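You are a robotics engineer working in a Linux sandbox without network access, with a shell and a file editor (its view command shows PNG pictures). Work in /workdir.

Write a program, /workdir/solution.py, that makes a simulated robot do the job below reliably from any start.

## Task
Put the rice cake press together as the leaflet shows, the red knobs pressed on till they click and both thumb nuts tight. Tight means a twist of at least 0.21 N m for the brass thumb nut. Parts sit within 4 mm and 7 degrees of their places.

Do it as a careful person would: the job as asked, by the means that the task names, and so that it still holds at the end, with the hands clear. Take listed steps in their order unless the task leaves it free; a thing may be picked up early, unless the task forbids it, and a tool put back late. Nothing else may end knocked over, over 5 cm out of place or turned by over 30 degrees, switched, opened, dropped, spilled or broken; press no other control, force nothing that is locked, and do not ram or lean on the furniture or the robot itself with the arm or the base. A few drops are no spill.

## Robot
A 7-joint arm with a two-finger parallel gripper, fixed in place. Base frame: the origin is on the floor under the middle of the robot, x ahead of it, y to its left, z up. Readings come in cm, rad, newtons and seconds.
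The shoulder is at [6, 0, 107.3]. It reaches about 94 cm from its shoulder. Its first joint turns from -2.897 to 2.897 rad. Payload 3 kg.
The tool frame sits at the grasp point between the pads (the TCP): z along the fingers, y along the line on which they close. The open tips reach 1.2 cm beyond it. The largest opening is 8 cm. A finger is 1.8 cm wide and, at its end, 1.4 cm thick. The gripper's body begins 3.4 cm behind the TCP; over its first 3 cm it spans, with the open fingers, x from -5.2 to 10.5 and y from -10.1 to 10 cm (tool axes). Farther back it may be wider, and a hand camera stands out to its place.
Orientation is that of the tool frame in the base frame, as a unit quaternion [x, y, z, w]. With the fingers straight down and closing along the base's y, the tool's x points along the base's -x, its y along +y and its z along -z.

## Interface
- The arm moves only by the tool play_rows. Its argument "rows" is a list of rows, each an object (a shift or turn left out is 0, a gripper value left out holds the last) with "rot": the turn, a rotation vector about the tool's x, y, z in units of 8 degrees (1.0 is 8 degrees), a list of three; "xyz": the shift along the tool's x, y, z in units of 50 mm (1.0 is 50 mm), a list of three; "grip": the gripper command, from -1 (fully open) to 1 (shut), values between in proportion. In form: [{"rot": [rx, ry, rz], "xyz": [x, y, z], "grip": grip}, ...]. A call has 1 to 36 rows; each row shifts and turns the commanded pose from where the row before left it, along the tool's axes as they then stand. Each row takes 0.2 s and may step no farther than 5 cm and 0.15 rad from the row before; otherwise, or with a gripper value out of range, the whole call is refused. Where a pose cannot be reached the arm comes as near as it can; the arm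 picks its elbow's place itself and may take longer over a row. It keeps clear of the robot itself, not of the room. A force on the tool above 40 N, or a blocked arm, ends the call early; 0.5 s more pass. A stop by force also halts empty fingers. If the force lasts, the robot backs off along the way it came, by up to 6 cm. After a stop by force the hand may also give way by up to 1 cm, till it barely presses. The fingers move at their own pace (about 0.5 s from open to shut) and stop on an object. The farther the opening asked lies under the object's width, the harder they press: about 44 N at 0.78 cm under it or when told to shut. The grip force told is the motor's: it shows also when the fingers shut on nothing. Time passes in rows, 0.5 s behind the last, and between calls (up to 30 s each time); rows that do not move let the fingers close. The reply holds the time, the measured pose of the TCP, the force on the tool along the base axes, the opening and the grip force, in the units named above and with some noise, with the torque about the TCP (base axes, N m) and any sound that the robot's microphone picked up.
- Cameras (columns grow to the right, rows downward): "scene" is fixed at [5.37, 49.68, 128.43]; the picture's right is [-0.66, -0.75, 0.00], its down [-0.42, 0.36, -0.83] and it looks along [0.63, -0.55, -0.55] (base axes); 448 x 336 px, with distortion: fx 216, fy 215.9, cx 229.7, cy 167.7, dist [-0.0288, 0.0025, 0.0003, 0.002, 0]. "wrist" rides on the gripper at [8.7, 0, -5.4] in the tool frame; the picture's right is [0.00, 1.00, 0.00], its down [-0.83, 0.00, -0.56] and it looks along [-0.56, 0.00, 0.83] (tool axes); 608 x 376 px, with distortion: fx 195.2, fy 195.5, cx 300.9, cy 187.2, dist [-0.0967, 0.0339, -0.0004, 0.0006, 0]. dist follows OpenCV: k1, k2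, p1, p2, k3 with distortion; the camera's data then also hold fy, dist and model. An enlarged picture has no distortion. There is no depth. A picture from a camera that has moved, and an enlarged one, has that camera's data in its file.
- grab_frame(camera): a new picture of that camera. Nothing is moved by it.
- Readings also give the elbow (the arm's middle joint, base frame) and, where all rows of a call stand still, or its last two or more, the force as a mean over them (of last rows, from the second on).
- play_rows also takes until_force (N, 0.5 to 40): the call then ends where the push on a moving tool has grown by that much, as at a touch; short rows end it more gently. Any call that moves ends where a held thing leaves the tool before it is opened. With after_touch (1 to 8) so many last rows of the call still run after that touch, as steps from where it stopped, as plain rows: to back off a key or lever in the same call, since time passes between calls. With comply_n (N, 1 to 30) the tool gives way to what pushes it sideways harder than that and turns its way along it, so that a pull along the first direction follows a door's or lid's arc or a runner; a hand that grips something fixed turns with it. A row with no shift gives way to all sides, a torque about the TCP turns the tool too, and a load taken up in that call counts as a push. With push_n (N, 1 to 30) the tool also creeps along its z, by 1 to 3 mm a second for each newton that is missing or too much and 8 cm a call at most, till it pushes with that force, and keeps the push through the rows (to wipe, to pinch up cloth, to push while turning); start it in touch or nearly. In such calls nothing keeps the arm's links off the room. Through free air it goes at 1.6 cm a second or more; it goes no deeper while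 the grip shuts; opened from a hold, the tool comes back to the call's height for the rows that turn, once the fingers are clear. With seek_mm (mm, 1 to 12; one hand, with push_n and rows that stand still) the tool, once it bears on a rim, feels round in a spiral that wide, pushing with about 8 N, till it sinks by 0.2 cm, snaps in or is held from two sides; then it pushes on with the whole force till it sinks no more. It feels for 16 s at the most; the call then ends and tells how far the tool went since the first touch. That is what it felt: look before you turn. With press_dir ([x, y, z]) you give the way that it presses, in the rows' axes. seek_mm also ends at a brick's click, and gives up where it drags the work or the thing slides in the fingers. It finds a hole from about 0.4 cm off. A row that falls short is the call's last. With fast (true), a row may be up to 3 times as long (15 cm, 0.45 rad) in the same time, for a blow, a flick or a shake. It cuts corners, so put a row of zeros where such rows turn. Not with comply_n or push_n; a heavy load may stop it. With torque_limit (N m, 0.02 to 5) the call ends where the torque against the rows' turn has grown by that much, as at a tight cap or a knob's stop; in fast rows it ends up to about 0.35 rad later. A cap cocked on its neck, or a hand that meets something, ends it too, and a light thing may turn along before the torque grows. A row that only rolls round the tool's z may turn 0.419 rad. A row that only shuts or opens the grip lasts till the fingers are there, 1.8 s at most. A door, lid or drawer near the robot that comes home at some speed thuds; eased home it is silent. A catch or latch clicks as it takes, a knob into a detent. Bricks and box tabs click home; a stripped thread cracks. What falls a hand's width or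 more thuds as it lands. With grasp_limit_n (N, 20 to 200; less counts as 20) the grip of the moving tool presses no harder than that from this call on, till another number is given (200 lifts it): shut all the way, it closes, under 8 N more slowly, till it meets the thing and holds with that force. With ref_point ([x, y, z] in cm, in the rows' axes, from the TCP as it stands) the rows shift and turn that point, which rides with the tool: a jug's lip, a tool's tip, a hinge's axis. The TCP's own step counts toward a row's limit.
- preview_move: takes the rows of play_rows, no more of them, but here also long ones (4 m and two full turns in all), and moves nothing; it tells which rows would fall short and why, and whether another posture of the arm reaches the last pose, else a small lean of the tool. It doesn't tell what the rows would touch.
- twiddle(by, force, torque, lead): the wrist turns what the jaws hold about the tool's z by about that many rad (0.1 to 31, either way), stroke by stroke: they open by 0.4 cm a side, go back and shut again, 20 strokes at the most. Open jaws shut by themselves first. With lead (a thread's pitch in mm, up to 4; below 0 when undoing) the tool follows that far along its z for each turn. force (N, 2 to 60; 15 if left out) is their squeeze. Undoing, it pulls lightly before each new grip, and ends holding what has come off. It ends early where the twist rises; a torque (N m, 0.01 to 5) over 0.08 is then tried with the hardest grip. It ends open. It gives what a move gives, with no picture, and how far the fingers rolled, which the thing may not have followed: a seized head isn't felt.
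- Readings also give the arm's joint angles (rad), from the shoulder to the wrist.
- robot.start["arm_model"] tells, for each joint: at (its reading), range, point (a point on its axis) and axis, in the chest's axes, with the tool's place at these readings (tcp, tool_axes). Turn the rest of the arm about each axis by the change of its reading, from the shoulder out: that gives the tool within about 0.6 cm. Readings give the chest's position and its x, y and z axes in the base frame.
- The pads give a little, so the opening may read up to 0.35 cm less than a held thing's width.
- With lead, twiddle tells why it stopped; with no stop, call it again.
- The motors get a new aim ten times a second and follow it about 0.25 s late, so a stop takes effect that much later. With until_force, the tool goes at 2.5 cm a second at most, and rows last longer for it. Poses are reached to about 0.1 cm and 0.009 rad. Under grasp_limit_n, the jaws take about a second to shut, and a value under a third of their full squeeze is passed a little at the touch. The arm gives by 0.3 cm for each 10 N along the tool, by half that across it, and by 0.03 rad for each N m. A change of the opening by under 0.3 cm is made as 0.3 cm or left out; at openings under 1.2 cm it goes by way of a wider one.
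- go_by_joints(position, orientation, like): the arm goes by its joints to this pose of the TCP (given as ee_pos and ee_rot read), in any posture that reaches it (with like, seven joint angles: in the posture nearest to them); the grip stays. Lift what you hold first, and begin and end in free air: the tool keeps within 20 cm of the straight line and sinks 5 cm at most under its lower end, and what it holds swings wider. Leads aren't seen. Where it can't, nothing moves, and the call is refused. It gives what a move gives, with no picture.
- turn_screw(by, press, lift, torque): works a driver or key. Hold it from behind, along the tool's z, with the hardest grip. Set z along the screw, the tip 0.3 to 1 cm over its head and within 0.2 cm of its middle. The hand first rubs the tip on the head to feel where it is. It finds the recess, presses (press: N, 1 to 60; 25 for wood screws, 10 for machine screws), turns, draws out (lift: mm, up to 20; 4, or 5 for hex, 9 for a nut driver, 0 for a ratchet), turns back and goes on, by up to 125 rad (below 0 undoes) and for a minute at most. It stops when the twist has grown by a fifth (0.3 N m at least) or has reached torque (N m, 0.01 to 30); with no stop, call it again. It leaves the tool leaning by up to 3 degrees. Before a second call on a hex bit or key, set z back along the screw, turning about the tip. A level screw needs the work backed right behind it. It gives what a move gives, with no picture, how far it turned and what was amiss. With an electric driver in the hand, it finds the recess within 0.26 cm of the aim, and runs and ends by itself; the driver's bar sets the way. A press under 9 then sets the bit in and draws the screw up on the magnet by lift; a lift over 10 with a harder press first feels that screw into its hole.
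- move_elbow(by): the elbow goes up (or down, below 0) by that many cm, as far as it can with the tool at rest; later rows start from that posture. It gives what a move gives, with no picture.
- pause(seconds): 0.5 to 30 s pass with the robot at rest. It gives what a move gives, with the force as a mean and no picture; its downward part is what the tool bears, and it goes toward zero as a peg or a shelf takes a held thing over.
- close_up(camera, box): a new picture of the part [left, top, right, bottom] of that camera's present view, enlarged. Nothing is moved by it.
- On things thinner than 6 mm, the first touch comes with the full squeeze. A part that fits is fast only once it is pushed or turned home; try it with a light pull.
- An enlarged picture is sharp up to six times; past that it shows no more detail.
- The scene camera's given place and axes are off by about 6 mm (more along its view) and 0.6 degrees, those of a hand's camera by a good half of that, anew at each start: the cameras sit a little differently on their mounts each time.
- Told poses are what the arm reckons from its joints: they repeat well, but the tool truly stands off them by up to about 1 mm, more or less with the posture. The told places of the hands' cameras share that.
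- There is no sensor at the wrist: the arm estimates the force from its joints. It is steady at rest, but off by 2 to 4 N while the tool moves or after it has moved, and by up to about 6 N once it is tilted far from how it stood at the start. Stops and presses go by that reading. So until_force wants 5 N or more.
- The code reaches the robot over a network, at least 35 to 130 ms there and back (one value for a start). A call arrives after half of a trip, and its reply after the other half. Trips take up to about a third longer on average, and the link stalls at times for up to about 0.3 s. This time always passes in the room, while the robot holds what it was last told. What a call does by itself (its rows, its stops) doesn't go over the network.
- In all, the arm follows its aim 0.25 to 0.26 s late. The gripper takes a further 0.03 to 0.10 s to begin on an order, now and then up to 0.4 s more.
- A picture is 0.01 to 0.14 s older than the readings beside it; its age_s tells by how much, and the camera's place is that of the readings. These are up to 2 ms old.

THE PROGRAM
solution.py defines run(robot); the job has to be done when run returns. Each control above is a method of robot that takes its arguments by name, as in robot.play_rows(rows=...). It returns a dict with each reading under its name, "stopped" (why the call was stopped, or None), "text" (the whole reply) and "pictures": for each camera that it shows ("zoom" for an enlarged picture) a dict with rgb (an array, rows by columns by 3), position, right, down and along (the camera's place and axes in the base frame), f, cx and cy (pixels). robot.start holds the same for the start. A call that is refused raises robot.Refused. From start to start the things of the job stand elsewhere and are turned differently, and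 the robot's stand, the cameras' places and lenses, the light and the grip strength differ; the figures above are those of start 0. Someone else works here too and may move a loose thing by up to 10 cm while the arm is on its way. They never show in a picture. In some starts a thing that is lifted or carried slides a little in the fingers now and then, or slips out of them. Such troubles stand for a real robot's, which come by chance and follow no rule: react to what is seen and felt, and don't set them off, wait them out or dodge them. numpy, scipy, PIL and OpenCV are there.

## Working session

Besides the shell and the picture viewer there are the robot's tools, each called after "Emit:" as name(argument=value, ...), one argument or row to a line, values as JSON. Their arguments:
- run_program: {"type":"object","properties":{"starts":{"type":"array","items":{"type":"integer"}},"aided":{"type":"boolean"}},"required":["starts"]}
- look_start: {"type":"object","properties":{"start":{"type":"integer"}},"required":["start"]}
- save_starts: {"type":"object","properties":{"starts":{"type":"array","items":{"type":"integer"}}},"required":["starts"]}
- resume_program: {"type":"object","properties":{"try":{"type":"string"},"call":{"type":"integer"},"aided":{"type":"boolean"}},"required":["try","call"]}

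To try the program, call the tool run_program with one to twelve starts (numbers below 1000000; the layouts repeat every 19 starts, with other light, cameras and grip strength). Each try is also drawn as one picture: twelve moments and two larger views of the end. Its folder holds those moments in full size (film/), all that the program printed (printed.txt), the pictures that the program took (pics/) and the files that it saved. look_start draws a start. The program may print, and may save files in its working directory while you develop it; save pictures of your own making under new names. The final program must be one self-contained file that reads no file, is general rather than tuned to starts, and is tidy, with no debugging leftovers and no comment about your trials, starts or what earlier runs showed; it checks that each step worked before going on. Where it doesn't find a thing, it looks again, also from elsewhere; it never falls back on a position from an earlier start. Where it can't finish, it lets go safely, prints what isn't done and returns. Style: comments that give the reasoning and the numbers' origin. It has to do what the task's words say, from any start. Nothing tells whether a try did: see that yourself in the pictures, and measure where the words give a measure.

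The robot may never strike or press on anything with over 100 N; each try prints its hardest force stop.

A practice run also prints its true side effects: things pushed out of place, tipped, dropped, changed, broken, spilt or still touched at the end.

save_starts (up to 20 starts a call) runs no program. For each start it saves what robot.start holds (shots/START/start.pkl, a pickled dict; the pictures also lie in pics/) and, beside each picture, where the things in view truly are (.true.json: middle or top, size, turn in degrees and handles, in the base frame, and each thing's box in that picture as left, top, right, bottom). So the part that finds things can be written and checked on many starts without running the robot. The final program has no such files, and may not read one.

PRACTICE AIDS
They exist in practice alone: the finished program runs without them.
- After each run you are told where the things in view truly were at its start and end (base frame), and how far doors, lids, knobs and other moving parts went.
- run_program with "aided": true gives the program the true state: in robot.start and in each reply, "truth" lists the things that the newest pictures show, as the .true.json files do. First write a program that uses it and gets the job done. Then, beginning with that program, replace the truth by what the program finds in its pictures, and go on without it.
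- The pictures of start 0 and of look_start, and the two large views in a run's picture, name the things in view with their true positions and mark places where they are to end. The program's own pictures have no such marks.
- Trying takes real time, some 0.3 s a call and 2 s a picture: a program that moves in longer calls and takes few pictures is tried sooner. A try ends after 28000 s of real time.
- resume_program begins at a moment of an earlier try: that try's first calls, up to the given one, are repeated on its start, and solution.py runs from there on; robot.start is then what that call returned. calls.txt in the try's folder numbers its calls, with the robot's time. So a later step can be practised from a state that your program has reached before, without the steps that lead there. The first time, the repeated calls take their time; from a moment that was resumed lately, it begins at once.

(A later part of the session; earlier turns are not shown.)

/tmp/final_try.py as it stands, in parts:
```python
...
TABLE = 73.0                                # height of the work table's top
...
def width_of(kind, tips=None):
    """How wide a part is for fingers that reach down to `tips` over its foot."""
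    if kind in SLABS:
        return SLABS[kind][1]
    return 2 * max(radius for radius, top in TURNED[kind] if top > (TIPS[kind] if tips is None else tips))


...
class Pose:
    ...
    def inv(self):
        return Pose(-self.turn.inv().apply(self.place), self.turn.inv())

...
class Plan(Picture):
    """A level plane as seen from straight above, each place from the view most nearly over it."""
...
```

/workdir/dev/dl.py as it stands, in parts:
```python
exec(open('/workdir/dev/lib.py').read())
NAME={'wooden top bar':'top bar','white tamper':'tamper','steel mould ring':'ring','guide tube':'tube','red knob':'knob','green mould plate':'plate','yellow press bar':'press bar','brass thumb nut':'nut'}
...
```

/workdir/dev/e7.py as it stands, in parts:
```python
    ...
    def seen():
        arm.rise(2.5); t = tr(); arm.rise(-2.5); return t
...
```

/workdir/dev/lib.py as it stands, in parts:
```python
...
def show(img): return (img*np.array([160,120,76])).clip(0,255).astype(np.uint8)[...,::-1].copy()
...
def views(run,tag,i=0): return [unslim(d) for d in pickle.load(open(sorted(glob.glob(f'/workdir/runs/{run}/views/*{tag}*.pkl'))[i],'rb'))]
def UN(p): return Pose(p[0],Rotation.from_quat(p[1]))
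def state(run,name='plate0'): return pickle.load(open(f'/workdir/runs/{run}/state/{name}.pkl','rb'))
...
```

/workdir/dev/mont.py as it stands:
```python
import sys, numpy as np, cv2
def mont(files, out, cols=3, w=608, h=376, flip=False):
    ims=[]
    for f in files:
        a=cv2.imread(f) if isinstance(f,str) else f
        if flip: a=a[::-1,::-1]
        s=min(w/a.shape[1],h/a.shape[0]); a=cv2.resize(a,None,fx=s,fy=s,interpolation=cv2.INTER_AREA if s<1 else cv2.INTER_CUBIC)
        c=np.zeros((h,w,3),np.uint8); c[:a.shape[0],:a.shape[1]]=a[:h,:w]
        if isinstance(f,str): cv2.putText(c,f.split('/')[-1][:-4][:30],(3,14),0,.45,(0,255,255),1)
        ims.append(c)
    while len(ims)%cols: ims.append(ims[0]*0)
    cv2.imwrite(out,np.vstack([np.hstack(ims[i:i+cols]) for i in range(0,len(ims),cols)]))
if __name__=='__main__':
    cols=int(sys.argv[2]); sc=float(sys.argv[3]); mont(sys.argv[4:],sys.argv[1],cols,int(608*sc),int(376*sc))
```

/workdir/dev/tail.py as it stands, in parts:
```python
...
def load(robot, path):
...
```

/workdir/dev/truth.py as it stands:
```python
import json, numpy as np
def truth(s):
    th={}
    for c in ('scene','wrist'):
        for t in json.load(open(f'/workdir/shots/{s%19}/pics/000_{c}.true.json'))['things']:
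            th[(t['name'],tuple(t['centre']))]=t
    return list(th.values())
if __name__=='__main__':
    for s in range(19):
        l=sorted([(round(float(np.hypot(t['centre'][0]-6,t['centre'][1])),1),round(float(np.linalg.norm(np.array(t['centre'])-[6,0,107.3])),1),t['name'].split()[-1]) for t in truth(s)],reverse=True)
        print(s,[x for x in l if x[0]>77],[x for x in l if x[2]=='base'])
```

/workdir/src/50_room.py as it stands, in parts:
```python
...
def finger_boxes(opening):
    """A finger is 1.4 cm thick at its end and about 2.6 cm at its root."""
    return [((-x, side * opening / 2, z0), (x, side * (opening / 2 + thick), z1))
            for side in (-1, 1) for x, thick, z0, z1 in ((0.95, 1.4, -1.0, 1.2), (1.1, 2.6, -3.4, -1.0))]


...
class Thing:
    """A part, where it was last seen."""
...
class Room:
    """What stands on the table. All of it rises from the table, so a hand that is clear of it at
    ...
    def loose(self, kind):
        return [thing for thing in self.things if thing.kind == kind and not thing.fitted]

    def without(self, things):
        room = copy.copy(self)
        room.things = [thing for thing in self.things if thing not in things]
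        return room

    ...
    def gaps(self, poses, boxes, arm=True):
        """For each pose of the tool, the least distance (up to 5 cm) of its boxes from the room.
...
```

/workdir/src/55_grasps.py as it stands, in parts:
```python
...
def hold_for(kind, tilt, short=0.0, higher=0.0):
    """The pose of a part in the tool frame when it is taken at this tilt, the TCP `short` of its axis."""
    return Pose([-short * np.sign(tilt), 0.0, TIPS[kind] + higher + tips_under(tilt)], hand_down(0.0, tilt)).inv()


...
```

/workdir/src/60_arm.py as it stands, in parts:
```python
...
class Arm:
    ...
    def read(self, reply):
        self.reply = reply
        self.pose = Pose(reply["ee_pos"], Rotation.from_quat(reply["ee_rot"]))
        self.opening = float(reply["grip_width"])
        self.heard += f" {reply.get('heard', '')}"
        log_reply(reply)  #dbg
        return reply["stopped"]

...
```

```bash
cd /workdir; ls runs/058_start33 runs/058_start33/film runs/058_start33/views | head -80; cat dev/tail.py | head -80
```

```text
runs/058_start33:
calls.txt
film
film.png
fits
log.txt
pics
printed.txt
solution.py
state
views

runs/058_start33/film:
00_0s.png
01_22s.png
02_60s.png
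03_81s.png
04_118s.png
05_165s.png
06_248s.png
07_315s.png
08_403s.png
09_481s.png
10_640s.png
11_788s.png

runs/058_start33/views:
0010_overview.pkl
0022_cal.pkl
0024_locate_plate.pkl
0046_overview.pkl
0054_inspect_plate.pkl
0068_inspect_plate.pkl
0080_inspect_plate.pkl
0088_inspect_plate.pkl
0110_inspect_plate.pkl
0112_locate_plate.pkl
0127_overview.pkl
0135_inspect_ring.pkl
0143_inspect_tamper.pkl
0151_inspect_ring.pkl
0169_inspect_ring.pkl
0171_locate_plate.pkl
0186_overview.pkl
0188_locate_plate.pkl
0203_overview.pkl
0206_locate_plate.pkl
0222_overview.pkl
0224_locate_plate.pkl
0240_overview.pkl
0248_inspect_knob.pkl
0256_inspect_nut.pkl
0258_locate_plate.pkl
0275_overview.pkl
0278_locate_plate.pkl
0293_overview.pkl
0295_locate_plate.pkl
0311_overview.pkl
0313_locate_plate.pkl


# ================================================================ development only
import pickle, time, os, sys, traceback, json
np.set_printoptions(suppress=True, linewidth=250, precision=2)
DEV = dict(calls=0, t=0.0, n=0, f=None)

def log(*a):
    if DEV['f'] is None: DEV['f'] = open('log.txt', 'w')
    print('%4d %5.0f' % (DEV['calls'], DEV['t']), *a, file=DEV['f'], flush=True)

def log_reply(r):
    DEV['t'] = r['t']
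    extra = {k: v for k, v in r.items() if k not in ('stopped', 'text', 't', 'ee_pos', 'ee_rot', 'force', 'moment', 'grip_width', 'finger_force', 'joint angles', 'elbow', "joints allow a turn about the tool's z of", 'chest position', 'chest axes', 'pictures', 'arm_model', 'truth', 'mean force')}
    extra = {k: v for k, v in extra.items() if 'times; it has' not in k and not k.startswith('stopped in') and k != 'stops so far'}
    if r['stopped'] or extra: log('   !', (r['stopped'] or '')[:70], r['ee_pos'], r['force'], r['grip_width'], extra)

def tilt_of(p): return float(np.degrees(np.arcsin(p.axis(2) @ heading(p.yaw))))

def slim(v):
    w = View.__new__(View); w.__dict__.update(v.__dict__); w.image = np.clip(v.image * 80, 0, 255).astype(np.uint8); return w.__dict__ | dict(camera=(v.camera.place, v.camera.turn.as_quat()), tool=(v.tool.place, v.tool.turn.as_quat()))

def keep(tag, views):
    os.makedirs('views', exist_ok=True)
    pickle.dump([slim(v) for v in views], open('views/%04d_%s.pkl' % (DEV['calls'], tag.replace(' ', '_')), 'wb'))

_find_fallen = find_fallen
def find_fallen(views, kind, floor, others):
    out = _find_fallen(views, kind, floor, others); ims = []; os.makedirs('fits', exist_ok=True)
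    for v in views:
        im = (v.image * np.array([160, 120, 76]) * .85).clip(0, 255).astype(np.uint8)[..., ::-1].copy()
        for p in Trace(v, 'fallen ' + kind, out[0]).pixels: cv2.circle(im, (int(round(p[0])), int(round(p[1]))), 1, (255, 0, 255), -1)
        ims.append(cv2.resize(im, (400, 248), interpolation=cv2.INTER_AREA))
    cv2.imwrite('fits/%04d_inspect_%s_%d.jpg' % (DEV['calls'], kind.replace(' ', ''), floor.place[2] - TABLE), np.hstack(ims))
    return out

_fit = fit
def fit(views, kind, pose, free, *a, **k):
    out = _fit(views, kind, pose, free, *a, **k)
    if len(a) < 2 and 'reaches' not in k:
        os.makedirs('fits', exist_ok=True); v = views[0]
        im = (v.image * np.array([160, 120, 76]) * .85).clip(0, 255).astype(np.uint8)[..., ::-1].copy()
        for p in Trace(v, kind, out[0]).pixels: cv2.circle(im, (int(round(p[0])), int(round(p[1]))), 1, (255, 0, 255), -1)
        name = 'fits/%04d_%s_%s' % (DEV['calls'], sys._getframe(1).f_code.co_name, kind.replace(' ', ''))
        cv2.imwrite(name + '.jpg', im)
        pickle.dump((slim(v), kind, (pose.place, pose.turn.as_quat()), (out[0].place, out[0].turn.as_quat()), out[1]), open(name + '.pkl', 'wb'))
    return out

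class Counted:
    def __init__(s, r): s.r = r; s.start = r.start; s.Refused = r.Refused
    def __getattr__(s, name):
        f = getattr(s.r, name)
        def g(**k):
            DEV['calls'] += 1
            return f(**k)
        return g

def P(p): return None if p is None else (p.place, p.turn.as_quat())
def UN(p): return None if p is None else Pose(p[0], Rotation.from_quat(p[1]))
def save(job, name):
    r = job.room; os.makedirs('state', exist_ok=True)
    pickle.dump(dict(calls=DEV['calls'], things=[{**t.__dict__, 'pose': P(t.pose)} for t in r.things], leaflets=[(P(p), w) for p, w in [r.leaflet] * (r.leaflet is not None)], clutter=r.clutter, table=r.table,
                     mount=P(job.eye.mount), wood=job.eye.wood, lens=job.eye.lens, bench=P(job.scout.bench)), open('state/%s.pkl' % name, 'wb'))
    log('=====', name)

def load(robot, path):
    d = pickle.load(open(path, 'rb')); DEV['calls'] = d['calls']
    robot.start = dict(robot.start, pictures=dict(wrist=d['lens']))
    job = Job(robot); r = job.room
    for t in d['things']:
        th = Thing(t['kind'], None); th.__dict__.update(t); th.pose = UN(t['pose']); r.things.append(th)
    r.leaflet = [(UN(p), w) for p, w in d['leaflets']][0]; r.clutter = d['clutter']; r.table = d['table']
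    job.eye.mount = UN(d['mount']); job.eye.wood = d['wood']; job.scout.bench = UN(d['bench']); job.scout.base = [t for t in r.things if t.kind == 'base'][0]
    job.scout.explored = True; job.scout.surveys = 1; del job.todo[:NAMES.index(os.path.basename(path)[:-4])]
    return job

_Job, _run, _step = Job, run, Job.step
NAMES = [k.replace(' ', '') + str(i) for k in STEPS for i, x in enumerate(STEPS[k][0])]
class Until(BaseException): pass
def step(job, k, x):
```

View /workdir/runs/058_start33/film/09_481s.png

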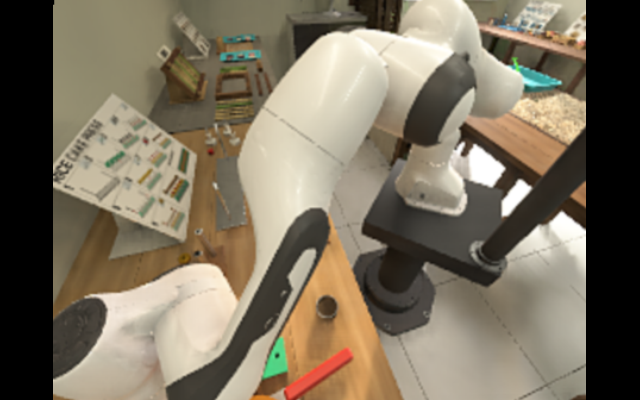

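```bash
cd /workdir; ls runs/058_start33/fits | head -60; cat dev/exp_e9.py 2>/dev/null || ls dev
```

```text
0024_locate_plate.jpg
0024_locate_plate.pkl
0026_close_on_plate.jpg
0026_close_on_plate.pkl
0030_fit_upright_plate.jpg
0030_fit_upright_plate.pkl
0054_inspect_plate_0.jpg
0068_inspect_plate_0.jpg
0080_inspect_plate_0.jpg
0088_inspect_plate_0.jpg
0090_close_on_fallenplate.jpg
0090_close_on_fallenplate.pkl
0110_inspect_plate_0.jpg
0112_locate_plate.jpg
0112_locate_plate.pkl
0114_close_on_plate.jpg
0114_close_on_plate.pkl
0135_inspect_ring_0.jpg
0143_inspect_tamper_0.jpg
0151_inspect_ring_0.jpg
0153_close_on_fallenring.jpg
0153_close_on_fallenring.pkl
0169_inspect_ring_0.jpg
0171_locate_plate.jpg
0171_locate_plate.pkl
0173_close_on_plate.jpg
0173_close_on_plate.pkl
0188_locate_plate.jpg
0188_locate_plate.pkl
0190_close_on_plate.jpg
0190_close_on_plate.pkl
0206_locate_plate.jpg
0206_locate_plate.pkl
0208_close_on_plate.jpg
0208_close_on_plate.pkl
0224_locate_plate.jpg
0224_locate_plate.pkl
0226_close_on_plate.jpg
0226_close_on_plate.pkl
0248_inspect_knob_0.jpg
0256_inspect_nut_0.jpg
0258_locate_plate.jpg
0258_locate_plate.pkl
0260_close_on_plate.jpg
0260_close_on_plate.pkl
0278_locate_plate.jpg
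0278_locate_plate.pkl
0280_close_on_plate.jpg
0280_close_on_plate.pkl
0295_locate_plate.jpg
0295_locate_plate.pkl
0297_close_on_plate.jpg
0297_close_on_plate.pkl
0313_locate_plate.jpg
0313_locate_plate.pkl
0315_close_on_plate.jpg
0315_close_on_plate.pkl
base.py
build.py
d1.py
d2.py
d3.py
d4.py
d5.py
d6.py
dl.py
e1.py
e2.py
e3.py
e4.py
e5.py
e6.py
e7.py
e8.py
e9.py
ed.py
exp_settle.py
exp_survey.py
ext.py
eye13.npy
fk.py
geo.py
geo2.py
geo3.py
lg.sh
lib.py
lint.py
m1.py
mc.py
mkstate.py
mont.py
montage0.py
ov.py
sim.py
st.py
sub.py
t1.py
t10.py
t11.py
t12.py
t13.py
t14.py
t15.py
t16.py
t17.py
t2.py
t3.py
t3b.py
t4.py
t5.py
t6.py
t7.py
t8.py
t9.py
tail.py
truth.py
```

```bash
cd /workdir; python3 -c "
import cv2,numpy as np
a=cv2.imread('runs/058_start33/fits/0112_locate_plate.jpg'); b=cv2.imread('runs/058_start33/fits/0110_inspect_plate_0.jpg')
print(a.shape,b.shape)
a=cv2.resize(a,(1000,int(a.shape[0]*1000/a.shape[1])));b=cv2.resize(b,(1600,248))
im=np.zeros((a.shape[0]+248,1600,3),np.uint8); im[:a.shape[0],:1000]=a; im[a.shape[0]:]=b
cv2.imwrite('v/a.png',im)"; cat dev/e9.py; cat src/45_find.py
```

```text
(378, 608, 3) (248, 1600, 3)

# test only: let bars fall during their carry, with some roll
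_travel = Arm.travel
SAB = dict(n={}, rng=None)
def travel(self, goal, rest=0, opening=None):
    if SAB['rng'] is None: SAB['rng'] = np.random.default_rng(int(time.time() * 1000) % 1000003)
    rng = SAB['rng']; th = self.load
    if th is not None and th.kind in SLABS and not th.fallen and not th.fitted and SAB['n'].get(th.kind, 0) < 2:
        way = self.route(goal, self.opening)
        if len(way) > 3 and rng.random() < 0.75:
            SAB['n'][th.kind] = SAB['n'].get(th.kind, 0) + 1
            n = int(rng.integers(min(4, len(way) - 1), len(way))); n = min(n, 30)
            poses = [self.pose] + way[:n + 1]
            steps = [a.inv() * b for a, b in zip(poses, poses[1:])]
            rows = [{"xyz": (s.place / 5).tolist(), "rot": (s.turn.as_rotvec(degrees=True) / 8).tolist()} for s in steps]
            k = int(rng.integers(0, 5)); sign = float(rng.choice([-1, 1]))
            while k and self.gaps([poses[-1].nudged(np.array([0, 0, 0, sign * 0.14 * k, 0, 0]))])[0] < 1.0: k -= 1
            rows += [{"rot": [sign, 0, 0]} for _ in range(k)]
            rows[-2 if not k else -1]['grip'] = float(max(1 - (self.opening + 2.6) / 4, -1))
            self.read(self.robot.play_rows(rows=rows)); log('SABOTAGE', th.kind, self.pose.place, 'roll', k, 'on base', SAB['job'].scout.base.pose.inv().apply(self.pose.place))
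            if k: self.read(self.robot.play_rows(rows=[{"rot": [-sign, 0, 0]} for _ in range(k)]))
            self.read(self.robot.play_rows(rows=[{"xyz": [0, 0, -0.4]}]))
            self.grip(0.0); self.check(None)
    return _travel(self, goal, rest, opening)
Arm.travel = travel
_init = _Job.__init__
def init(self, robot): _init(self, robot); SAB['job'] = self
_Job.__init__ = init


# ---------------------------------------------------------------- finding things

def slab_guesses(plan, kind):
    """Poses at which a flat part may lie in a plan taken at about the height of its top."""
    length, width = SLABS[kind][:2]
    if kind == "top bar":
        return top_bar_guesses(plan)
    if kind == "plate":
        mask = plan.closed(plan.coloured("green"), 0.6)
    elif kind == "press bar":
        mask = plan.opened(plan.closed(plan.brassy(), 0.3), 0.6)
    else:
        mask = plan.opened(plan.neutral(), 2.5)
    return [standing(at_height(middle, TABLE), yaw) for middle, yaw, a, b, area in plan.patches(mask)
            if abs(a - length) < 5 and abs(b - width) < 0.4 * width and area > 0.6 * length * width]


def top_bar_guesses(plan):
    """Its wood is much like the table's, so it is known by two dark holes with a redder strip between."""
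    bright = plan.around(plan.bright, 0, 0.25)
    dark = 1 - bright / (cv2.erode(bright, plan.kernel(0.7, 0.9)) + 0.02)
    red = np.clip(plan.hue(RED), -0.2, 0.3)
    holes = plan.peaks(dark * (plan.around(plan.wood(), 0.7, 0.9) > 0.5), 0.5, 1.0)
    guesses = []
    for (a, _), (b, _) in itertools.combinations(holes, 2):
        if abs(flat_distance(a, b) - 2 * POST_X[1]) < 0.7:
            across = heading(bearing(b - a) + 90)
            left, strip, right = (plan.sample(red, np.linspace(a, b, 30) + y * across) for y in (-2.2, 0, 2.2))
            contrast = np.percentile(strip - np.minimum(left, right), 20)
            if contrast > 0.025:
                guesses.append(standing(at_height((a + b) / 2, TABLE), bearing(b - a)))
    return guesses


def best_fit(views, kind, guesses, least):
    """The pose of a flat part, from the guess that its edges bear out best, or None."""
    fits = [fit([view for view in views if view.holds(guess.place)], kind, guess, (0, 1, 5),
                shifts_in(guess.axis(0), guess.axis(1), 1.5, 0.25), 0.25, (0.5, 0.25, 0.12)) for guess in guesses]
    pose, support = max(fits, key=lambda found: found[1], default=(None, 0.0))
    log("slab", kind, [round(f[1], 2) for f in fits])  #dbg
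    return pose if support > least else None


def find_table(plan):
    """The outline of the wooden top, which the things on it may cut into several patches."""
    outlines = cv2.findContours(plan.opened(plan.wood(), 2.0), cv2.RETR_EXTERNAL, cv2.CHAIN_APPROX_SIMPLE)[0]
    large = [outline for outline in outlines if cv2.contourArea(outline) * plan.step ** 2 > 150]
    return (plan.corner[:2] + cv2.convexHull(np.vstack(large))[:, 0] * plan.step).astype(np.float32)


def depth_in(outline, place):
    return cv2.pointPolygonTest(outline, (float(place[0]), float(place[1])), True)


def find_leaflet(plan, base, table):
    """The foot of the white sheet that stands on the table, as a pose with y toward its back, and its width."""
    on_base = (np.abs(base.inv().apply(plan.points)[..., :2]) < np.array(SLABS["base"][:2]) / 2 + 0.7).all(-1)
    table_cells = ((table - plan.corner[:2]) / plan.step).astype(np.int32)
    on_table = cv2.fillConvexPoly(np.zeros(on_base.shape, np.uint8), table_cells, 1)
    printed = plan.seen & ~plan.wood() & ~on_base & (on_table > 0) & (plan.around(plan.neutral(), 0, 4.0) > 0.2)
    paper = plan.opened(ndimage.binary_fill_holes(printed), 2.6)
    outlines = cv2.findContours(paper, cv2.RETR_EXTERNAL, cv2.CHAIN_APPROX_NONE)[0]
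    outline = max(outlines, key=cv2.contourArea, default=None)
    if outline is None or cv2.contourArea(outline) * plan.step ** 2 < 100:
        return None
    points = np.array([plan.point(*cell) for cell in outline[:, 0]])
    # The foot is the straight stretch of the outline that lies foremost.
    backs = [heading(base.yaw + 90 + turn) for turn in np.arange(-50, 50, 0.5)]
    back = max(backs, key=lambda back: (points @ back < (points @ back).min() + 0.5).sum())
    foot = points[points @ back < (points @ back).min() + 0.7]
    along = foot @ np.cross(back, UP)
    # Rounding the mask took 1 cm off each end; what is short of the sheet's 41 cm may lie on either side.
    width = np.ptp(along) + 2.0
    middle = (foot[along.argmin()] + foot[along.argmax()]) / 2
    middle += back * (np.median(foot @ back) - middle @ back)
    return standing(at_height(middle, TABLE), bearing(back) - 90), max(width, 82.0 - width)


def find_clutter(plan):
    """Points on the outline of large red things, such as the tape dispenser, which is under 8 cm high."""
    outlines = cv2.findContours(plan.opened(plan.hue(RED) > 0.35, 0.8), cv2.RETR_EXTERNAL, cv2.CHAIN_APPROX_NONE)[0]
    return np.array([at_height(plan.point(*cell), TABLE + z) for outline in outlines for cell in outline[::8, 0]
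                     for z in (2.0, 5.0, 8.0) if cv2.contourArea(outline) * plan.step ** 2 > 25]).reshape(-1, 3)


def find_litter(plan, known):
    """Places where the table is not bare, other than next to the `known` points."""
    places = plan.points[::5, ::5][plan.opened(plan.seen & ~plan.wood(), 0.4)[::5, ::5] > 0]
    return places[cKDTree(known[:, :2]).query(places[:, :2])[0] > 3.0]


def ring_score(plan):
    # The wall mirrors the table; only the rim shows, as a thin pale circle round a dark floor.
    white = plan.image @ WHITE
    rim = cv2.morphologyEx(white, cv2.MORPH_TOPHAT, plan.kernel(0, 0.35))
    circle = plan.around(np.clip(rim / 0.12, 0, 1), 2.3 - 0.1, 2.3 + 0.1)
    return circle * (plan.around(white, 0, 1.7) < 0.2)


def tamper_score(plan):
    white = plan.neutral() & (plan.bright > 0.8)
    inside, outside = plan.around(white, 0.6, 2.0), plan.around(white, 2.5, 3.1)
    return (inside - outside) * (plan.around(plan.bright, 0.6, 2.0) > 1.15 * plan.around(plan.bright, 2.5, 3.1))


def tube_score(plan):
    # The mouth is a pale ring round a dark bore.
    pale = np.clip(plan.image @ WHITE / 0.25, 0, 1) * (plan.hue(GREEN) < 0.45)
    bore = plan.around(plan.bright, 0, 0.3) / (plan.around(plan.bright, 0.55, 0.75) + 0.02)
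    steel = plan.around(plan.brassy(), 0.55, 1.0) < 0.4
    return (plan.around(pale, 0.55, 0.75) - 0.7 * plan.around(pale, 1.1, 1.5)) * (bore < 0.5) * steel


def knob_score(plan):
    red = plan.coloured("red")
    return plan.around(red, 0, 1.1) - 2 * plan.around(red, 1.9, 2.5) - plan.around(plan.neutral(), 1.9, 2.5) / 2


def nut_score(plan):
    brass = plan.brassy()
    return plan.around(brass, 0.6, 1.4) - 2 * plan.around(brass, 2.0, 2.5)


# round parts: how many there are, their score, and the height of what it looks for
ROUND = {"ring": (4, ring_score, 2.4), "tamper": (4, tamper_score, 1.3), "tube": (2, tube_score, 10.5),
         "knob": (4, knob_score, 1.0), "nut": (2, nut_score, 1.2)}


def find_round(view, kind, foot, middle, half, possible):
    """The upright round parts of a kind that a view shows at `possible` places, as (place, score)."""
    _, score, height = ROUND[kind]
    above = view.place[2] - foot - height
    step = float(np.clip(above / view.focal[0], 0.06, 0.13))
    plan = Plan([view], middle, foot + height, half, step)
    whole = plan.around(plan.seen, 0, 2.5 if kind in ("ring", "tamper") else 1.5) > 0.97
    for place, value in plan.peaks(score(plan) * whole, 0.4, 2.0):
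        if possible(place):
            # Colours alone mislead: a nut that mirrors a lamp looks like a tube's mouth, but for its edges.
            place = at_height(place, foot)
            pose, support = fit([view], kind, standing(place), (0, 1), shifts_in(X, Y, 0.5, 0.1), 0.1, (0.2, 0.1))
            if support + 0.4 * value > 0.84:
                yield (place if kind in ("ring", "tube") else pose.place), support
```

View /workdir/v/a.png

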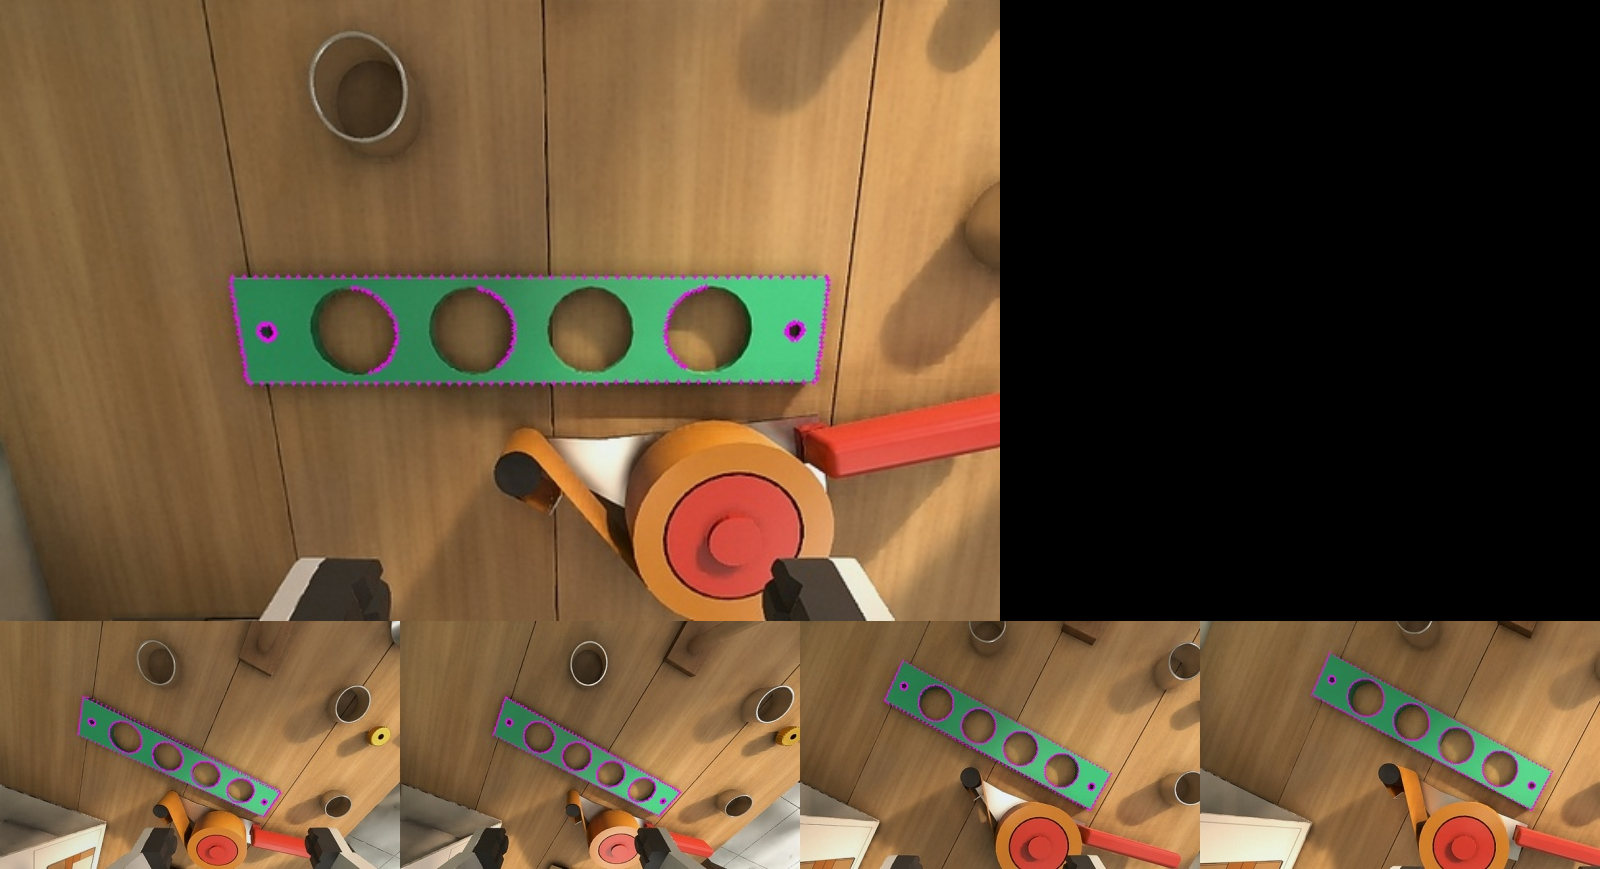

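```bash
cd /workdir; python3 - <<'E'
import json,glob,collections
c=collections.Counter()
for s in range(19):
    names=set()
    for f in glob.glob(f'shots/{s}/**/*.true.json',recursive=True):
        d=json.load(open(f))
        it=d if isinstance(d,list) else d.get('things',d)
        for t in it:
            names.add(t['name'] if isinstance(t,dict) else t)
            if isinstance(t,dict) and 'tape' in t['name'] and s<3: print(t)
    c.update(names)
print(c)
E
cat src/20_view.py | sed -n 95,195p; cat dev/lib.py | head -60
```

```text
Counter({'yellow press bar': 19, 'white tamper': 19, 'red knob': 19, 'press base': 19, 'green mould plate': 19, 'guide tube': 19, 'wooden top bar': 19, 'steel mould ring': 19})
        return self.camera.place

    def slopes(self, points):
        d = (points - self.place) @ self.camera.turn.as_matrix()
        return d[..., :2] / np.maximum(d[..., 2:], 1e-3)

    def project(self, points):
        s = self.slopes(points)
        if self.dist is not None:
            s = np.clip(s, -5.0, 5.0)
            k1, k2, p1, p2, _ = self.dist
            x, y = s[..., 0], s[..., 1]
            r2 = x * x + y * y
            k = 1 + k1 * r2 + k2 * r2 * r2
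            s = np.stack([x * k + 2 * p1 * x * y + p2 * (r2 + 2 * x * x),
                          y * k + 2 * p2 * x * y + p1 * (r2 + 2 * y * y)], -1)
        return self.centre + self.focal * s

    def grain(self, points):
        """The size of a pixel at these points."""
        return ((points - self.place) @ self.camera.axis(2)) / self.focal[0]

    def holds(self, points, margin=2.0):
        """Which points lie within the picture's frame, and short of the palm, which fills its lower end."""
        uv, slopes = self.project(points), self.slopes(points)
        size = np.array(self.image.shape[1::-1])
        palm = np.inf if self.tool is None else self.slopes(self.tool.apply(PALM_EDGE))[1]
        return ((uv > margin) & (uv < size - 1 - margin) & (np.abs(slopes) < 2.0)).all(-1) & (slopes[..., 1] < palm)

    def shows(self, points):
        """Which points lie in the picture and above the part of it that the fingers take up."""
        seen = self.holds(points)
        return seen if self.tool is None else seen & (self.slopes(points)[..., 1] < 0.24)

    def colours(self, points):
        """The picture's colours at a two-dimensional array of points."""
        return sample(self.image, self.project(points))


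class Plan(Picture):
    """A level plane as seen from straight above, each place from the view most nearly over it."""

    def __init__(self, views, middle, z, half, step):
        self.step = step
        self.corner = at_height(middle, z) - [half, half, 0.0]
        ticks = np.arange(0.0, 2 * half + step / 2, step, dtype=np.float32)
        self.points = self.corner + np.stack([*np.meshgrid(ticks, ticks), np.zeros((len(ticks),) * 2)], -1)
        self.image = np.ones(self.points.shape, np.float32)
        self.slant = np.full(self.points.shape[:2], np.inf)
        for view in views:
            slant = np.linalg.norm(self.points[..., :2] - view.place[:2], axis=-1) / (view.place[2] - z)
            better = view.shows(self.points) & (slant < self.slant)
            self.image[better] = view.colours(self.points)[better]
            self.slant[better] = slant[better]
        self.seen = np.isfinite(self.slant)

    def point(self, col, row):
        return self.corner + [col * self.step, row * self.step, 0.0]

    def sample(self, field, points):
        cells = (np.asarray(points)[..., :2] - self.corner[:2]) / self.step
        return ndimage.map_coordinates(field.astype(np.float32), [cells[..., 1], cells[..., 0]], order=1)

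    def kernel(self, inner, outer):
        n = int(outer / self.step) + 1
        r = np.hypot(*np.mgrid[-n:n + 1, -n:n + 1]) * self.step
        return ((r >= inner) & (r <= outer)).astype(np.uint8)

    def around(self, field, inner, outer):
        """The mean of a field over a ring about each place."""
        kernel = self.kernel(inner, outer).astype(np.float32)
        return cv2.filter2D(field.astype(np.float32), -1, kernel / kernel.sum())

    def opened(self, mask, radius):
        return cv2.morphologyEx(mask.astype(np.uint8), cv2.MORPH_OPEN, self.kernel(0, radius))

    def closed(self, mask, radius):
        return cv2.morphologyEx(mask.astype(np.uint8), cv2.MORPH_CLOSE, self.kernel(0, radius))

    def peaks(self, score, least, apart):
        """Places and scores of the local maxima; a flat top counts by its middle."""
        score = np.where(self.seen, score, 0).astype(np.float32)
        size = 2 * int(apart / self.step) + 1
        top = (score > least) & (score > cv2.dilate(score, np.ones((size, size), np.uint8)) - 0.02)
        count, labels, _, middles = cv2.connectedComponentsWithStats(top.astype(np.uint8))
        found = sorted(((float(score[labels == i].max()), *middles[i]) for i in range(1, count)), reverse=True)
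        kept = []
        for value, col, row in found:
            if all(flat_distance(self.point(col, row), p) > apart for p, _ in kept):
                kept.append((self.point(col, row), value))
        return kept

    def patches(self, mask):
        """Middle, yaw, length, width and area of each patch of a mask."""
        for outline in cv2.findContours(mask.astype(np.uint8), cv2.RETR_EXTERNAL, cv2.CHAIN_APPROX_SIMPLE)[0]:
            (col, row), (a, b), yaw = cv2.minAreaRect(outline)
            yield (self.point(col, row), yaw if a > b else yaw + 90, (max(a, b) + 1) * self.step,
                   (min(a, b) + 1) * self.step, cv2.contourArea(outline) * self.step ** 2)

    def wood(self):
        return self.seen & (np.abs(self.hue(WHITE)) < 0.22) & (np.abs(self.hue(GREEN)) < 0.22)
import glob, pickle, sys, os, json, time
sys.path.insert(0,'/workdir/dev')
from truth import truth
from mont import mont
log=lambda *a: print(*a)
for f in sorted(glob.glob('/workdir/src/*.py')): exec(compile(open(f).read(),f,'exec'),globals())
np.set_printoptions(suppress=True,linewidth=200,precision=3)
S=[0,1,3,4,5,7,8,9,11,14,15,18]
M0=Pose([8.66,0,-5.37],Rotation.from_matrix(np.array([[0,1,0],[-.827,0,-.5622],[-.5622,0,.827]]).T))
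def survey(s): return pickle.load(open(f'/workdir/runs/010_start{s}/survey.pkl','rb'))
def frame(s):
    g=[t for t in truth(s) if 'green' in t['name']][0]; c=np.array(g['centre']); y=g['yaw']+90
    if heading(y)@c<0: y+=180
    return c,wrap(y)
def show(img): return (img*np.array([160,120,76])).clip(0,255).astype(np.uint8)[...,::-1].copy()
def mkview(p,r,mount,wood):
    t=told_pose(p)*M0.inv()
    if r is not None: t=Pose(r['ee_pos'],t.turn)
    return View(p,t*mount,wood,t)
def overlay(v,kind,pose,k=1):
    im=show(v.image); im=cv2.resize(im,None,fx=k,fy=k,interpolation=cv2.INTER_CUBIC); t=Trace(v,kind,pose)
    for p in t.pixels: cv2.circle(im,tuple(np.round((p+.5)*k-.5).astype(int).tolist()),1,(255,0,255),-1)
    return im
def unslim(d):
    v=View.__new__(View); v.__dict__.update(d); v.image=d['image'].astype(np.float32)/80
    v.camera=Pose(d['camera'][0],Rotation.from_quat(d['camera'][1])); v.tool=Pose(d['tool'][0],Rotation.from_quat(d['tool'][1])); return v
def views(run,tag,i=0): return [unslim(d) for d in pickle.load(open(sorted(glob.glob(f'/workdir/runs/{run}/views/*{tag}*.pkl'))[i],'rb'))]
def UN(p): return Pose(p[0],Rotation.from_quat(p[1]))
def state(run,name='plate0'): return pickle.load(open(f'/workdir/runs/{run}/state/{name}.pkl','rb'))
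def loadfit(f):
    v,kind,p0,p1,s=pickle.load(open(f,'rb')); return unslim(v),kind,UN(p0),UN(p1),s
```

```bash
cd /workdir; cat > dev/c1.py <<'E'
exec(open('/workdir/dev/lib.py').read())
runs=[d.split('/')[-1] for d in sorted(glob.glob('/workdir/runs/054_*')+glob.glob('/workdir/runs/049_*'))]
ims=[];seen=set()
for r in runs:
    s=int(r.split('start')[1])%19
    if s in seen: continue
    try: st=state(r); vs=views(r,'overview')
    except Exception as e: print(r,e); continue
    seen.add(s)
    m=UN(st['mount'])
    for v in vs: v.camera=v.tool*m
    b=UN(st['bench'])
    plan=Plan(vs,b.place,TABLE,75,0.25)
    im=show(plan.image*.85)
    for p in st['clutter']: cv2.circle(im,tuple(((p[:2]-plan.corner[:2])/plan.step).astype(int).tolist()),1,(255,0,255),-1)
    M=cv2.getRotationMatrix2D((300,300),b.yaw,1.0); im=cv2.warpAffine(im,M,(600,600))[200:470]
    cv2.putText(im,r,(5,20),0,.6,(255,255,255),2); ims.append(im)
print(sorted(seen))
while len(ims)%3: ims.append(ims[0]*0)
cv2.imwrite('/workdir/v/a.png',np.vstack([np.hstack(ims[i:i+3]) for i in range(0,len(ims),3)]))
E
python3 dev/c1.py
```

```text
[0, 1, 2, 3, 4, 5, 6, 7, 8, 9, 10, 11, 12, 13, 14, 15, 16, 17, 18]
```

View /workdir/v/a.png

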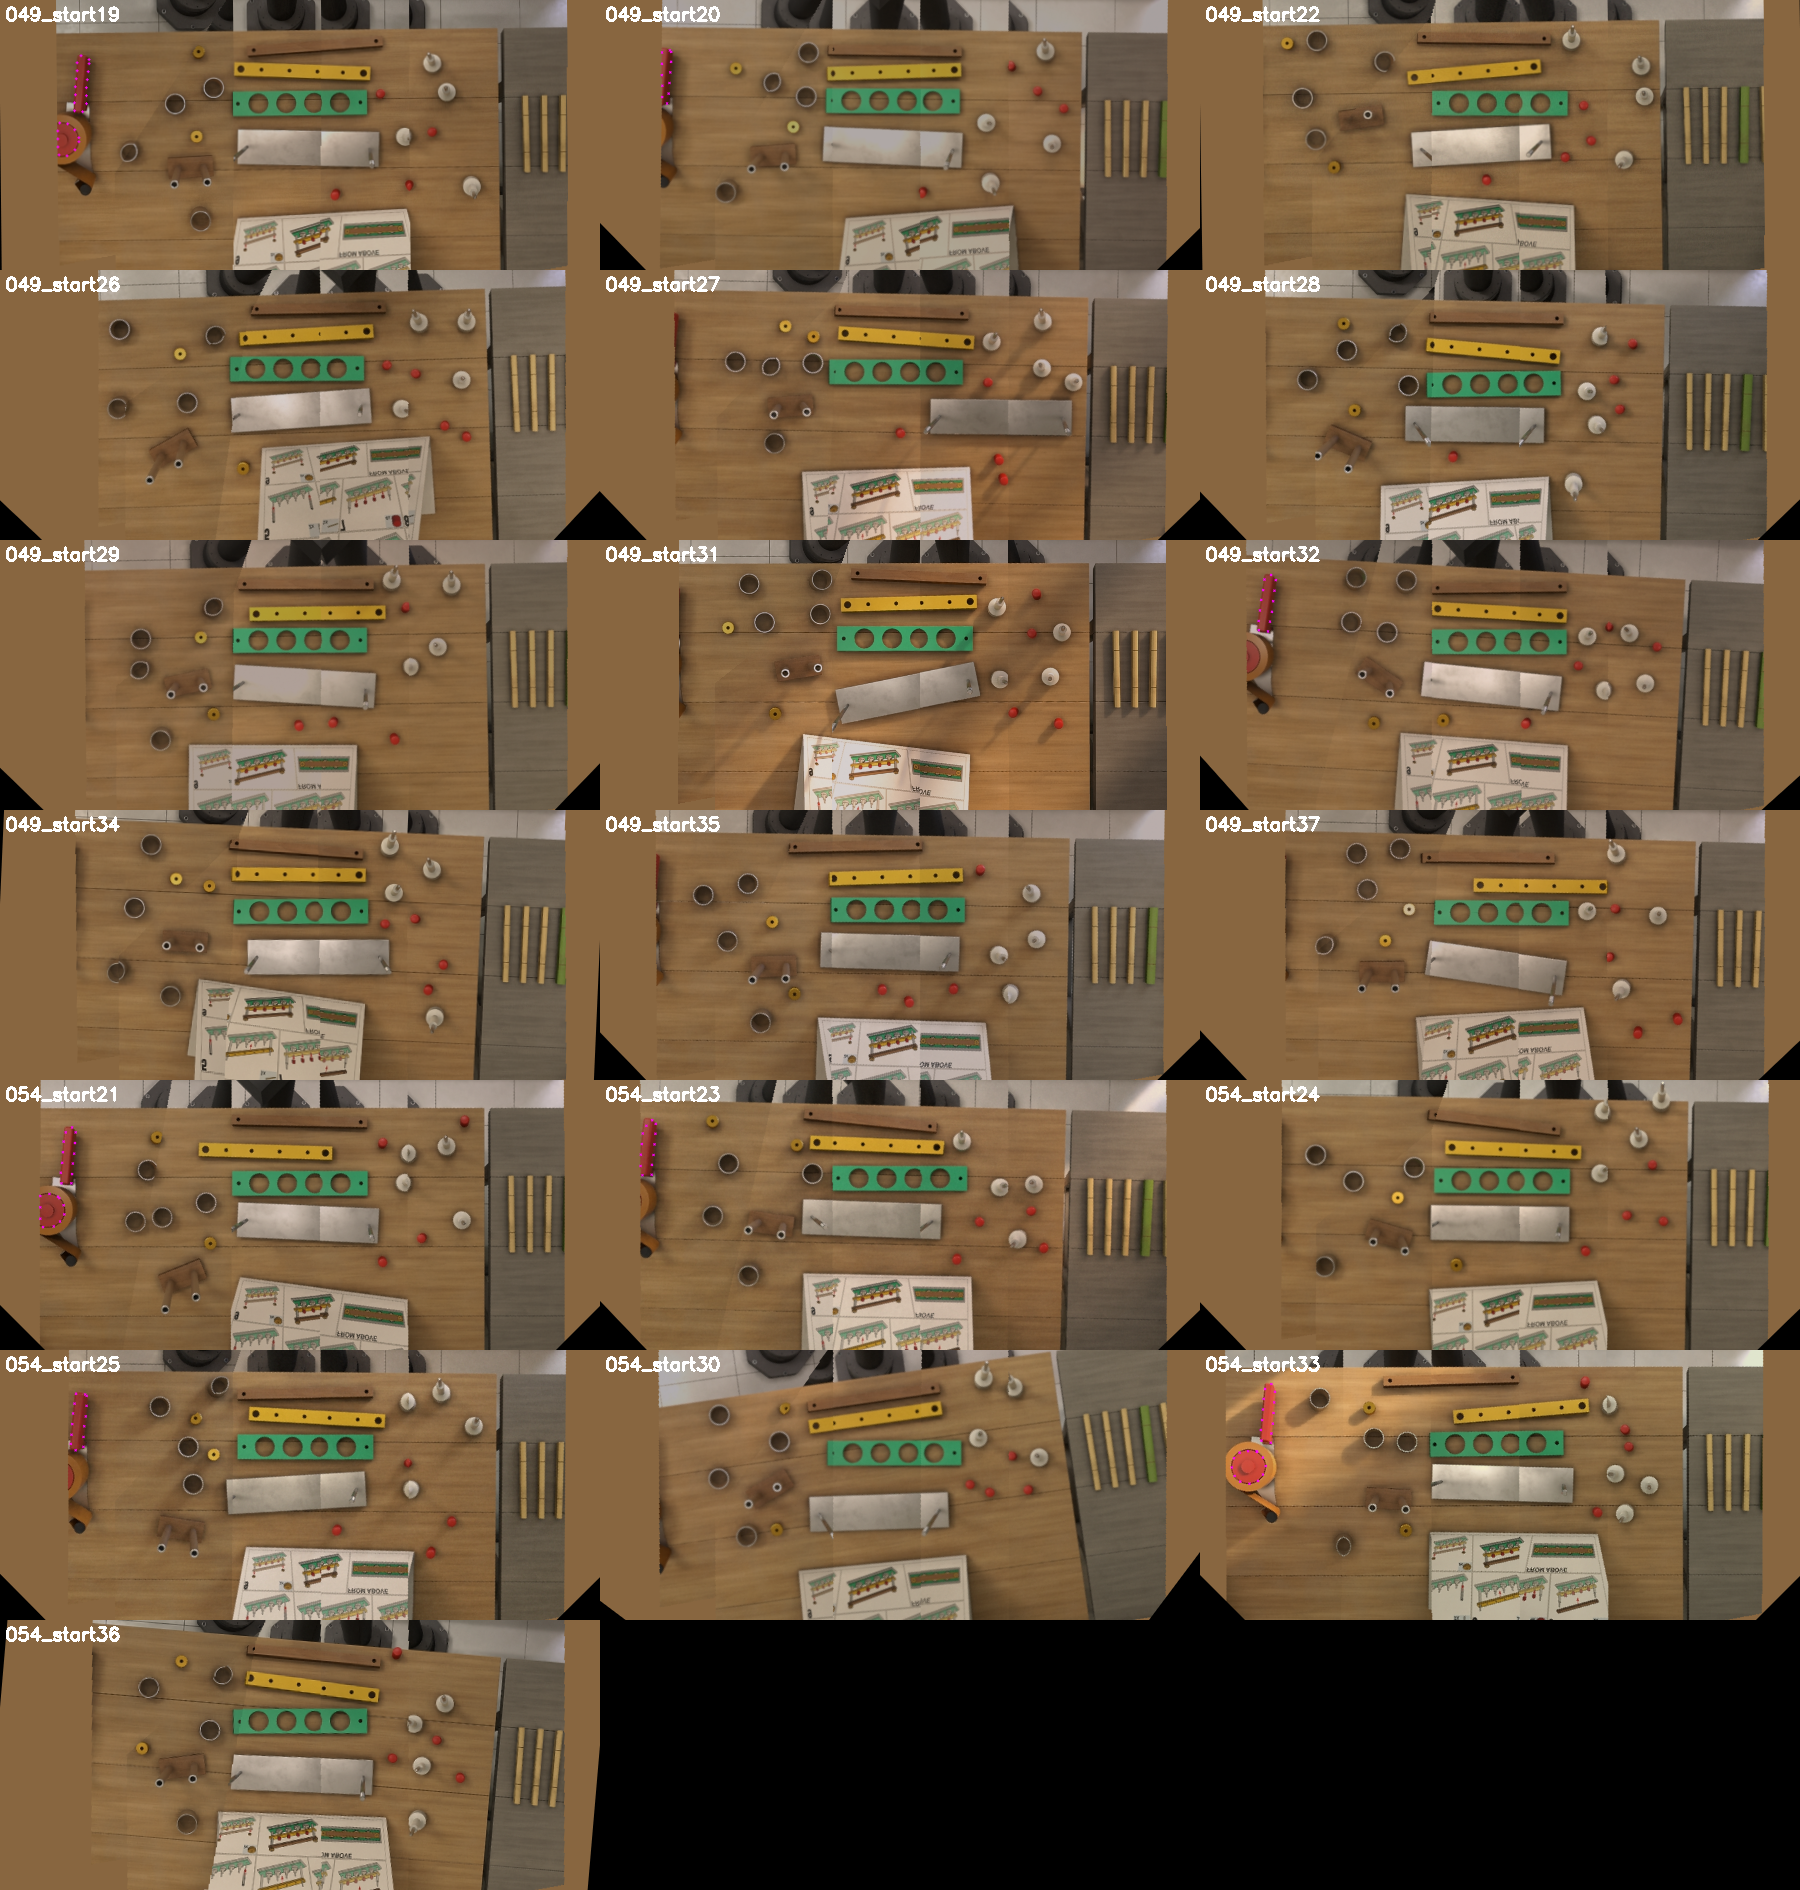

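```bash
cd /workdir; grep -h " aside " runs/04[0-9]_*/log.txt runs/05*/log.txt | sed -E 's/\[[^]]*\]//; s/ q .*//' | awk '{ $1="";$2="";print}' | sort | awk '{printf "%s |", $0; if (NR%4==0) print ""}' | sed 's/  aside//g; s/tilt //g; s/lean /L/g' | head -60
cat > dev/c2.py <<'E'
exec(open('/workdir/dev/lib.py').read())
for r in [d.split('/')[-1] for d in sorted(glob.glob('/workdir/runs/054_*')+glob.glob('/workdir/runs/049_*'))]:
    out=[]
    for kind,name in (('plate','plate0'),('press bar','pressbar0'),('top bar','topbar0')):
        try: st=state(r,name)
        except Exception: continue
        room=Room()
        for t in st['things']:
            th=Thing(t['kind'],None); th.__dict__.update(t); th.pose=UN(t['pose']); room.things.append(th)
        th=room.loose(kind)
        if not th: continue
        th=th[0]; g=th.pose*hold_for(kind,0).inv()
        out.append(round(float(room.without([th]).gaps([g],finger_boxes(width_of(kind)),arm=False)[0]),2))
    print(r,out)
E
python3 dev/c2.py
```

```text
 knob -0.02 -38 -38 L0 | knob -0.02 0 0 L0 | knob -0.02 8 8 L0 | knob -0.03 0 1 L0 |
 knob -0.03 28 28 L0 | knob 0.0 0 0 L0 | knob 0.0 21 21 L0 | knob 0.01 -22 -22 L0 |
 knob 0.01 8 8 L0 | knob 0.05 -44 -44 L21 | knob 0.08 -38 -38 L0 | knob 0.08 0 0 L0 |
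 knob 0.08 21 21 L0 | knob 0.08 8 8 L0 | knob 0.09 -22 -22 L0 | knob 0.09 0 0 L0 |
 knob 0.09 28 28 L0 | knob 0.09 8 8 L0 | knob 0.1 -38 -38 L0 | knob 0.1 -8 -8 L0 |
 knob 0.11 0 0 L0 | knob 0.11 15 15 L0 | knob 0.12 0 0 L0 | knob 0.13 -45 -45 L0 |
 knob 0.47 -8 -8 L0 | knob 0.48 -46 -46 L114 | knob 0.58 -45 -45 L30 | knob 0.6 -45 -45 L30 |
 nut -0.01 -15 -15 L0 | nut -0.01 15 15 L0 | nut -0.05 -8 -8 L0 | nut 0.01 15 15 L0 |
 nut 0.05 -37 -37 L3 | nut 0.07 -8 -8 L0 | nut 0.08 -30 -30 L0 | nut 0.09 -15 -15 L0 |
 nut 0.09 -8 -8 L0 | nut 0.11 -15 -15 L0 | nut 0.11 21 21 L0 | nut 0.12 -22 -22 L0 |
 nut 0.12 15 15 L0 | nut 0.55 -45 -45 L105 | nut 0.57 -45 -45 L30 | nut 0.59 -45 -45 L30 |
 nut 0.6 10 10 L90 | nut 0.64 -45 -45 L105 | nut 0.76 -45 -45 L105 | plate -0.0 0 0 L0 |
 plate -0.01 0 0 L0 | plate 0.59 0 0 L0 | plate 0.65 0 0 L0 | plate 0.87 0 0 L0 |
 plate 0.88 0 0 L0 | plate 0.99 0 -1 L0 | plate 0.99 0 0 L0 | plate 1.01 0 -1 L0 |
 plate 1.01 0 0 L0 | plate 1.01 0 0 L0 | plate 1.04 0 0 L0 | plate 1.04 0 0 L0 |
 plate 1.04 0 1 L0 | plate 1.05 0 0 L0 | press bar 0.21 0 -1 L0 | press bar 0.22 0 0 L0 |
 press bar 0.22 0 0 L0 | press bar 0.22 0 0 L0 | press bar 0.23 0 0 L0 | press bar 0.23 0 0 L0 |
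 press bar 0.25 0 0 L0 | press bar 0.25 0 0 L0 | press bar 0.25 0 0 L0 | ring -0.04 -30 -30 L0 |
 ring 0.01 -22 -22 L0 | ring 0.02 -22 -22 L0 | ring 0.03 34 33 L21 | ring 0.11 -30 -30 L0 |
 ring 0.12 -30 -30 L0 | ring 0.13 -30 -30 L0 | ring 0.26 -30 -30 L0 | ring 0.29 -38 -38 L0 |
 tamper -0.04 -45 -45 L0 | tamper -0.08 -68 -68 L12 | tamper 0.05 -45 -45 L0 | tamper 0.06 34 34 L0 |
 tamper 0.07 -38 -38 L0 | tamper 0.07 34 34 L0 | tamper 0.1 -45 -45 L0 | tamper 0.13 34 34 L0 |
 tamper 0.28 34 34 L0 | tamper 0.48 2 2 L107 | tamper 0.55 -67 -67 L18 | tamper 0.58 -2 -2 L107 |
 tamper 0.59 -67 -67 L18 | tamper 0.6 -66 -66 L9 | tube -0.02 0 0 L0 | tube -0.05 0 0 L0 |
 tube 0.0 0 0 L0 | tube 0.09 0 0 L0 | tube 0.11 0 0 L0 |049_start19 [1.35, 1.36, 5.0]
049_start20 [1.12, 0.96, 5.0]
049_start22 [1.15, 3.13, 5.0]
049_start26 [1.18, 1.6, 5.0]
049_start27 [1.73, 1.5, 5.0]
049_start28 [1.15, 2.9, 5.0]
049_start29 [0.45, 2.04, 5.0]
049_start31 [1.81, 1.77, 5.0]
049_start32 [1.13, 1.41, 5.0]
049_start34 [1.65, 1.53, 5.0]
049_start35 [1.22, 2.65, 5.0]
049_start37 [0.61, 1.93, 5.0]
054_start21 [0.78, 2.5, 5.0]
054_start23 [1.2, 1.3]
054_start24 [1.24, 1.44, 5.0]
054_start25 [1.25, 1.36, 5.0]
054_start30 [2.35, 0.77, 5.0]
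054_start33 [0.88, 3.12, 5.0]
054_start36 [1.87, 2.59, 5.0]
054_start38 [1.33, 1.32, 5.0]
054_start39 [1.03, 1.02, 5.0]
054_start41 [1.15, 3.14, 5.0]
054_start46 [1.78, 1.47, 5.0]
054_start47 [1.15, 2.87]
```

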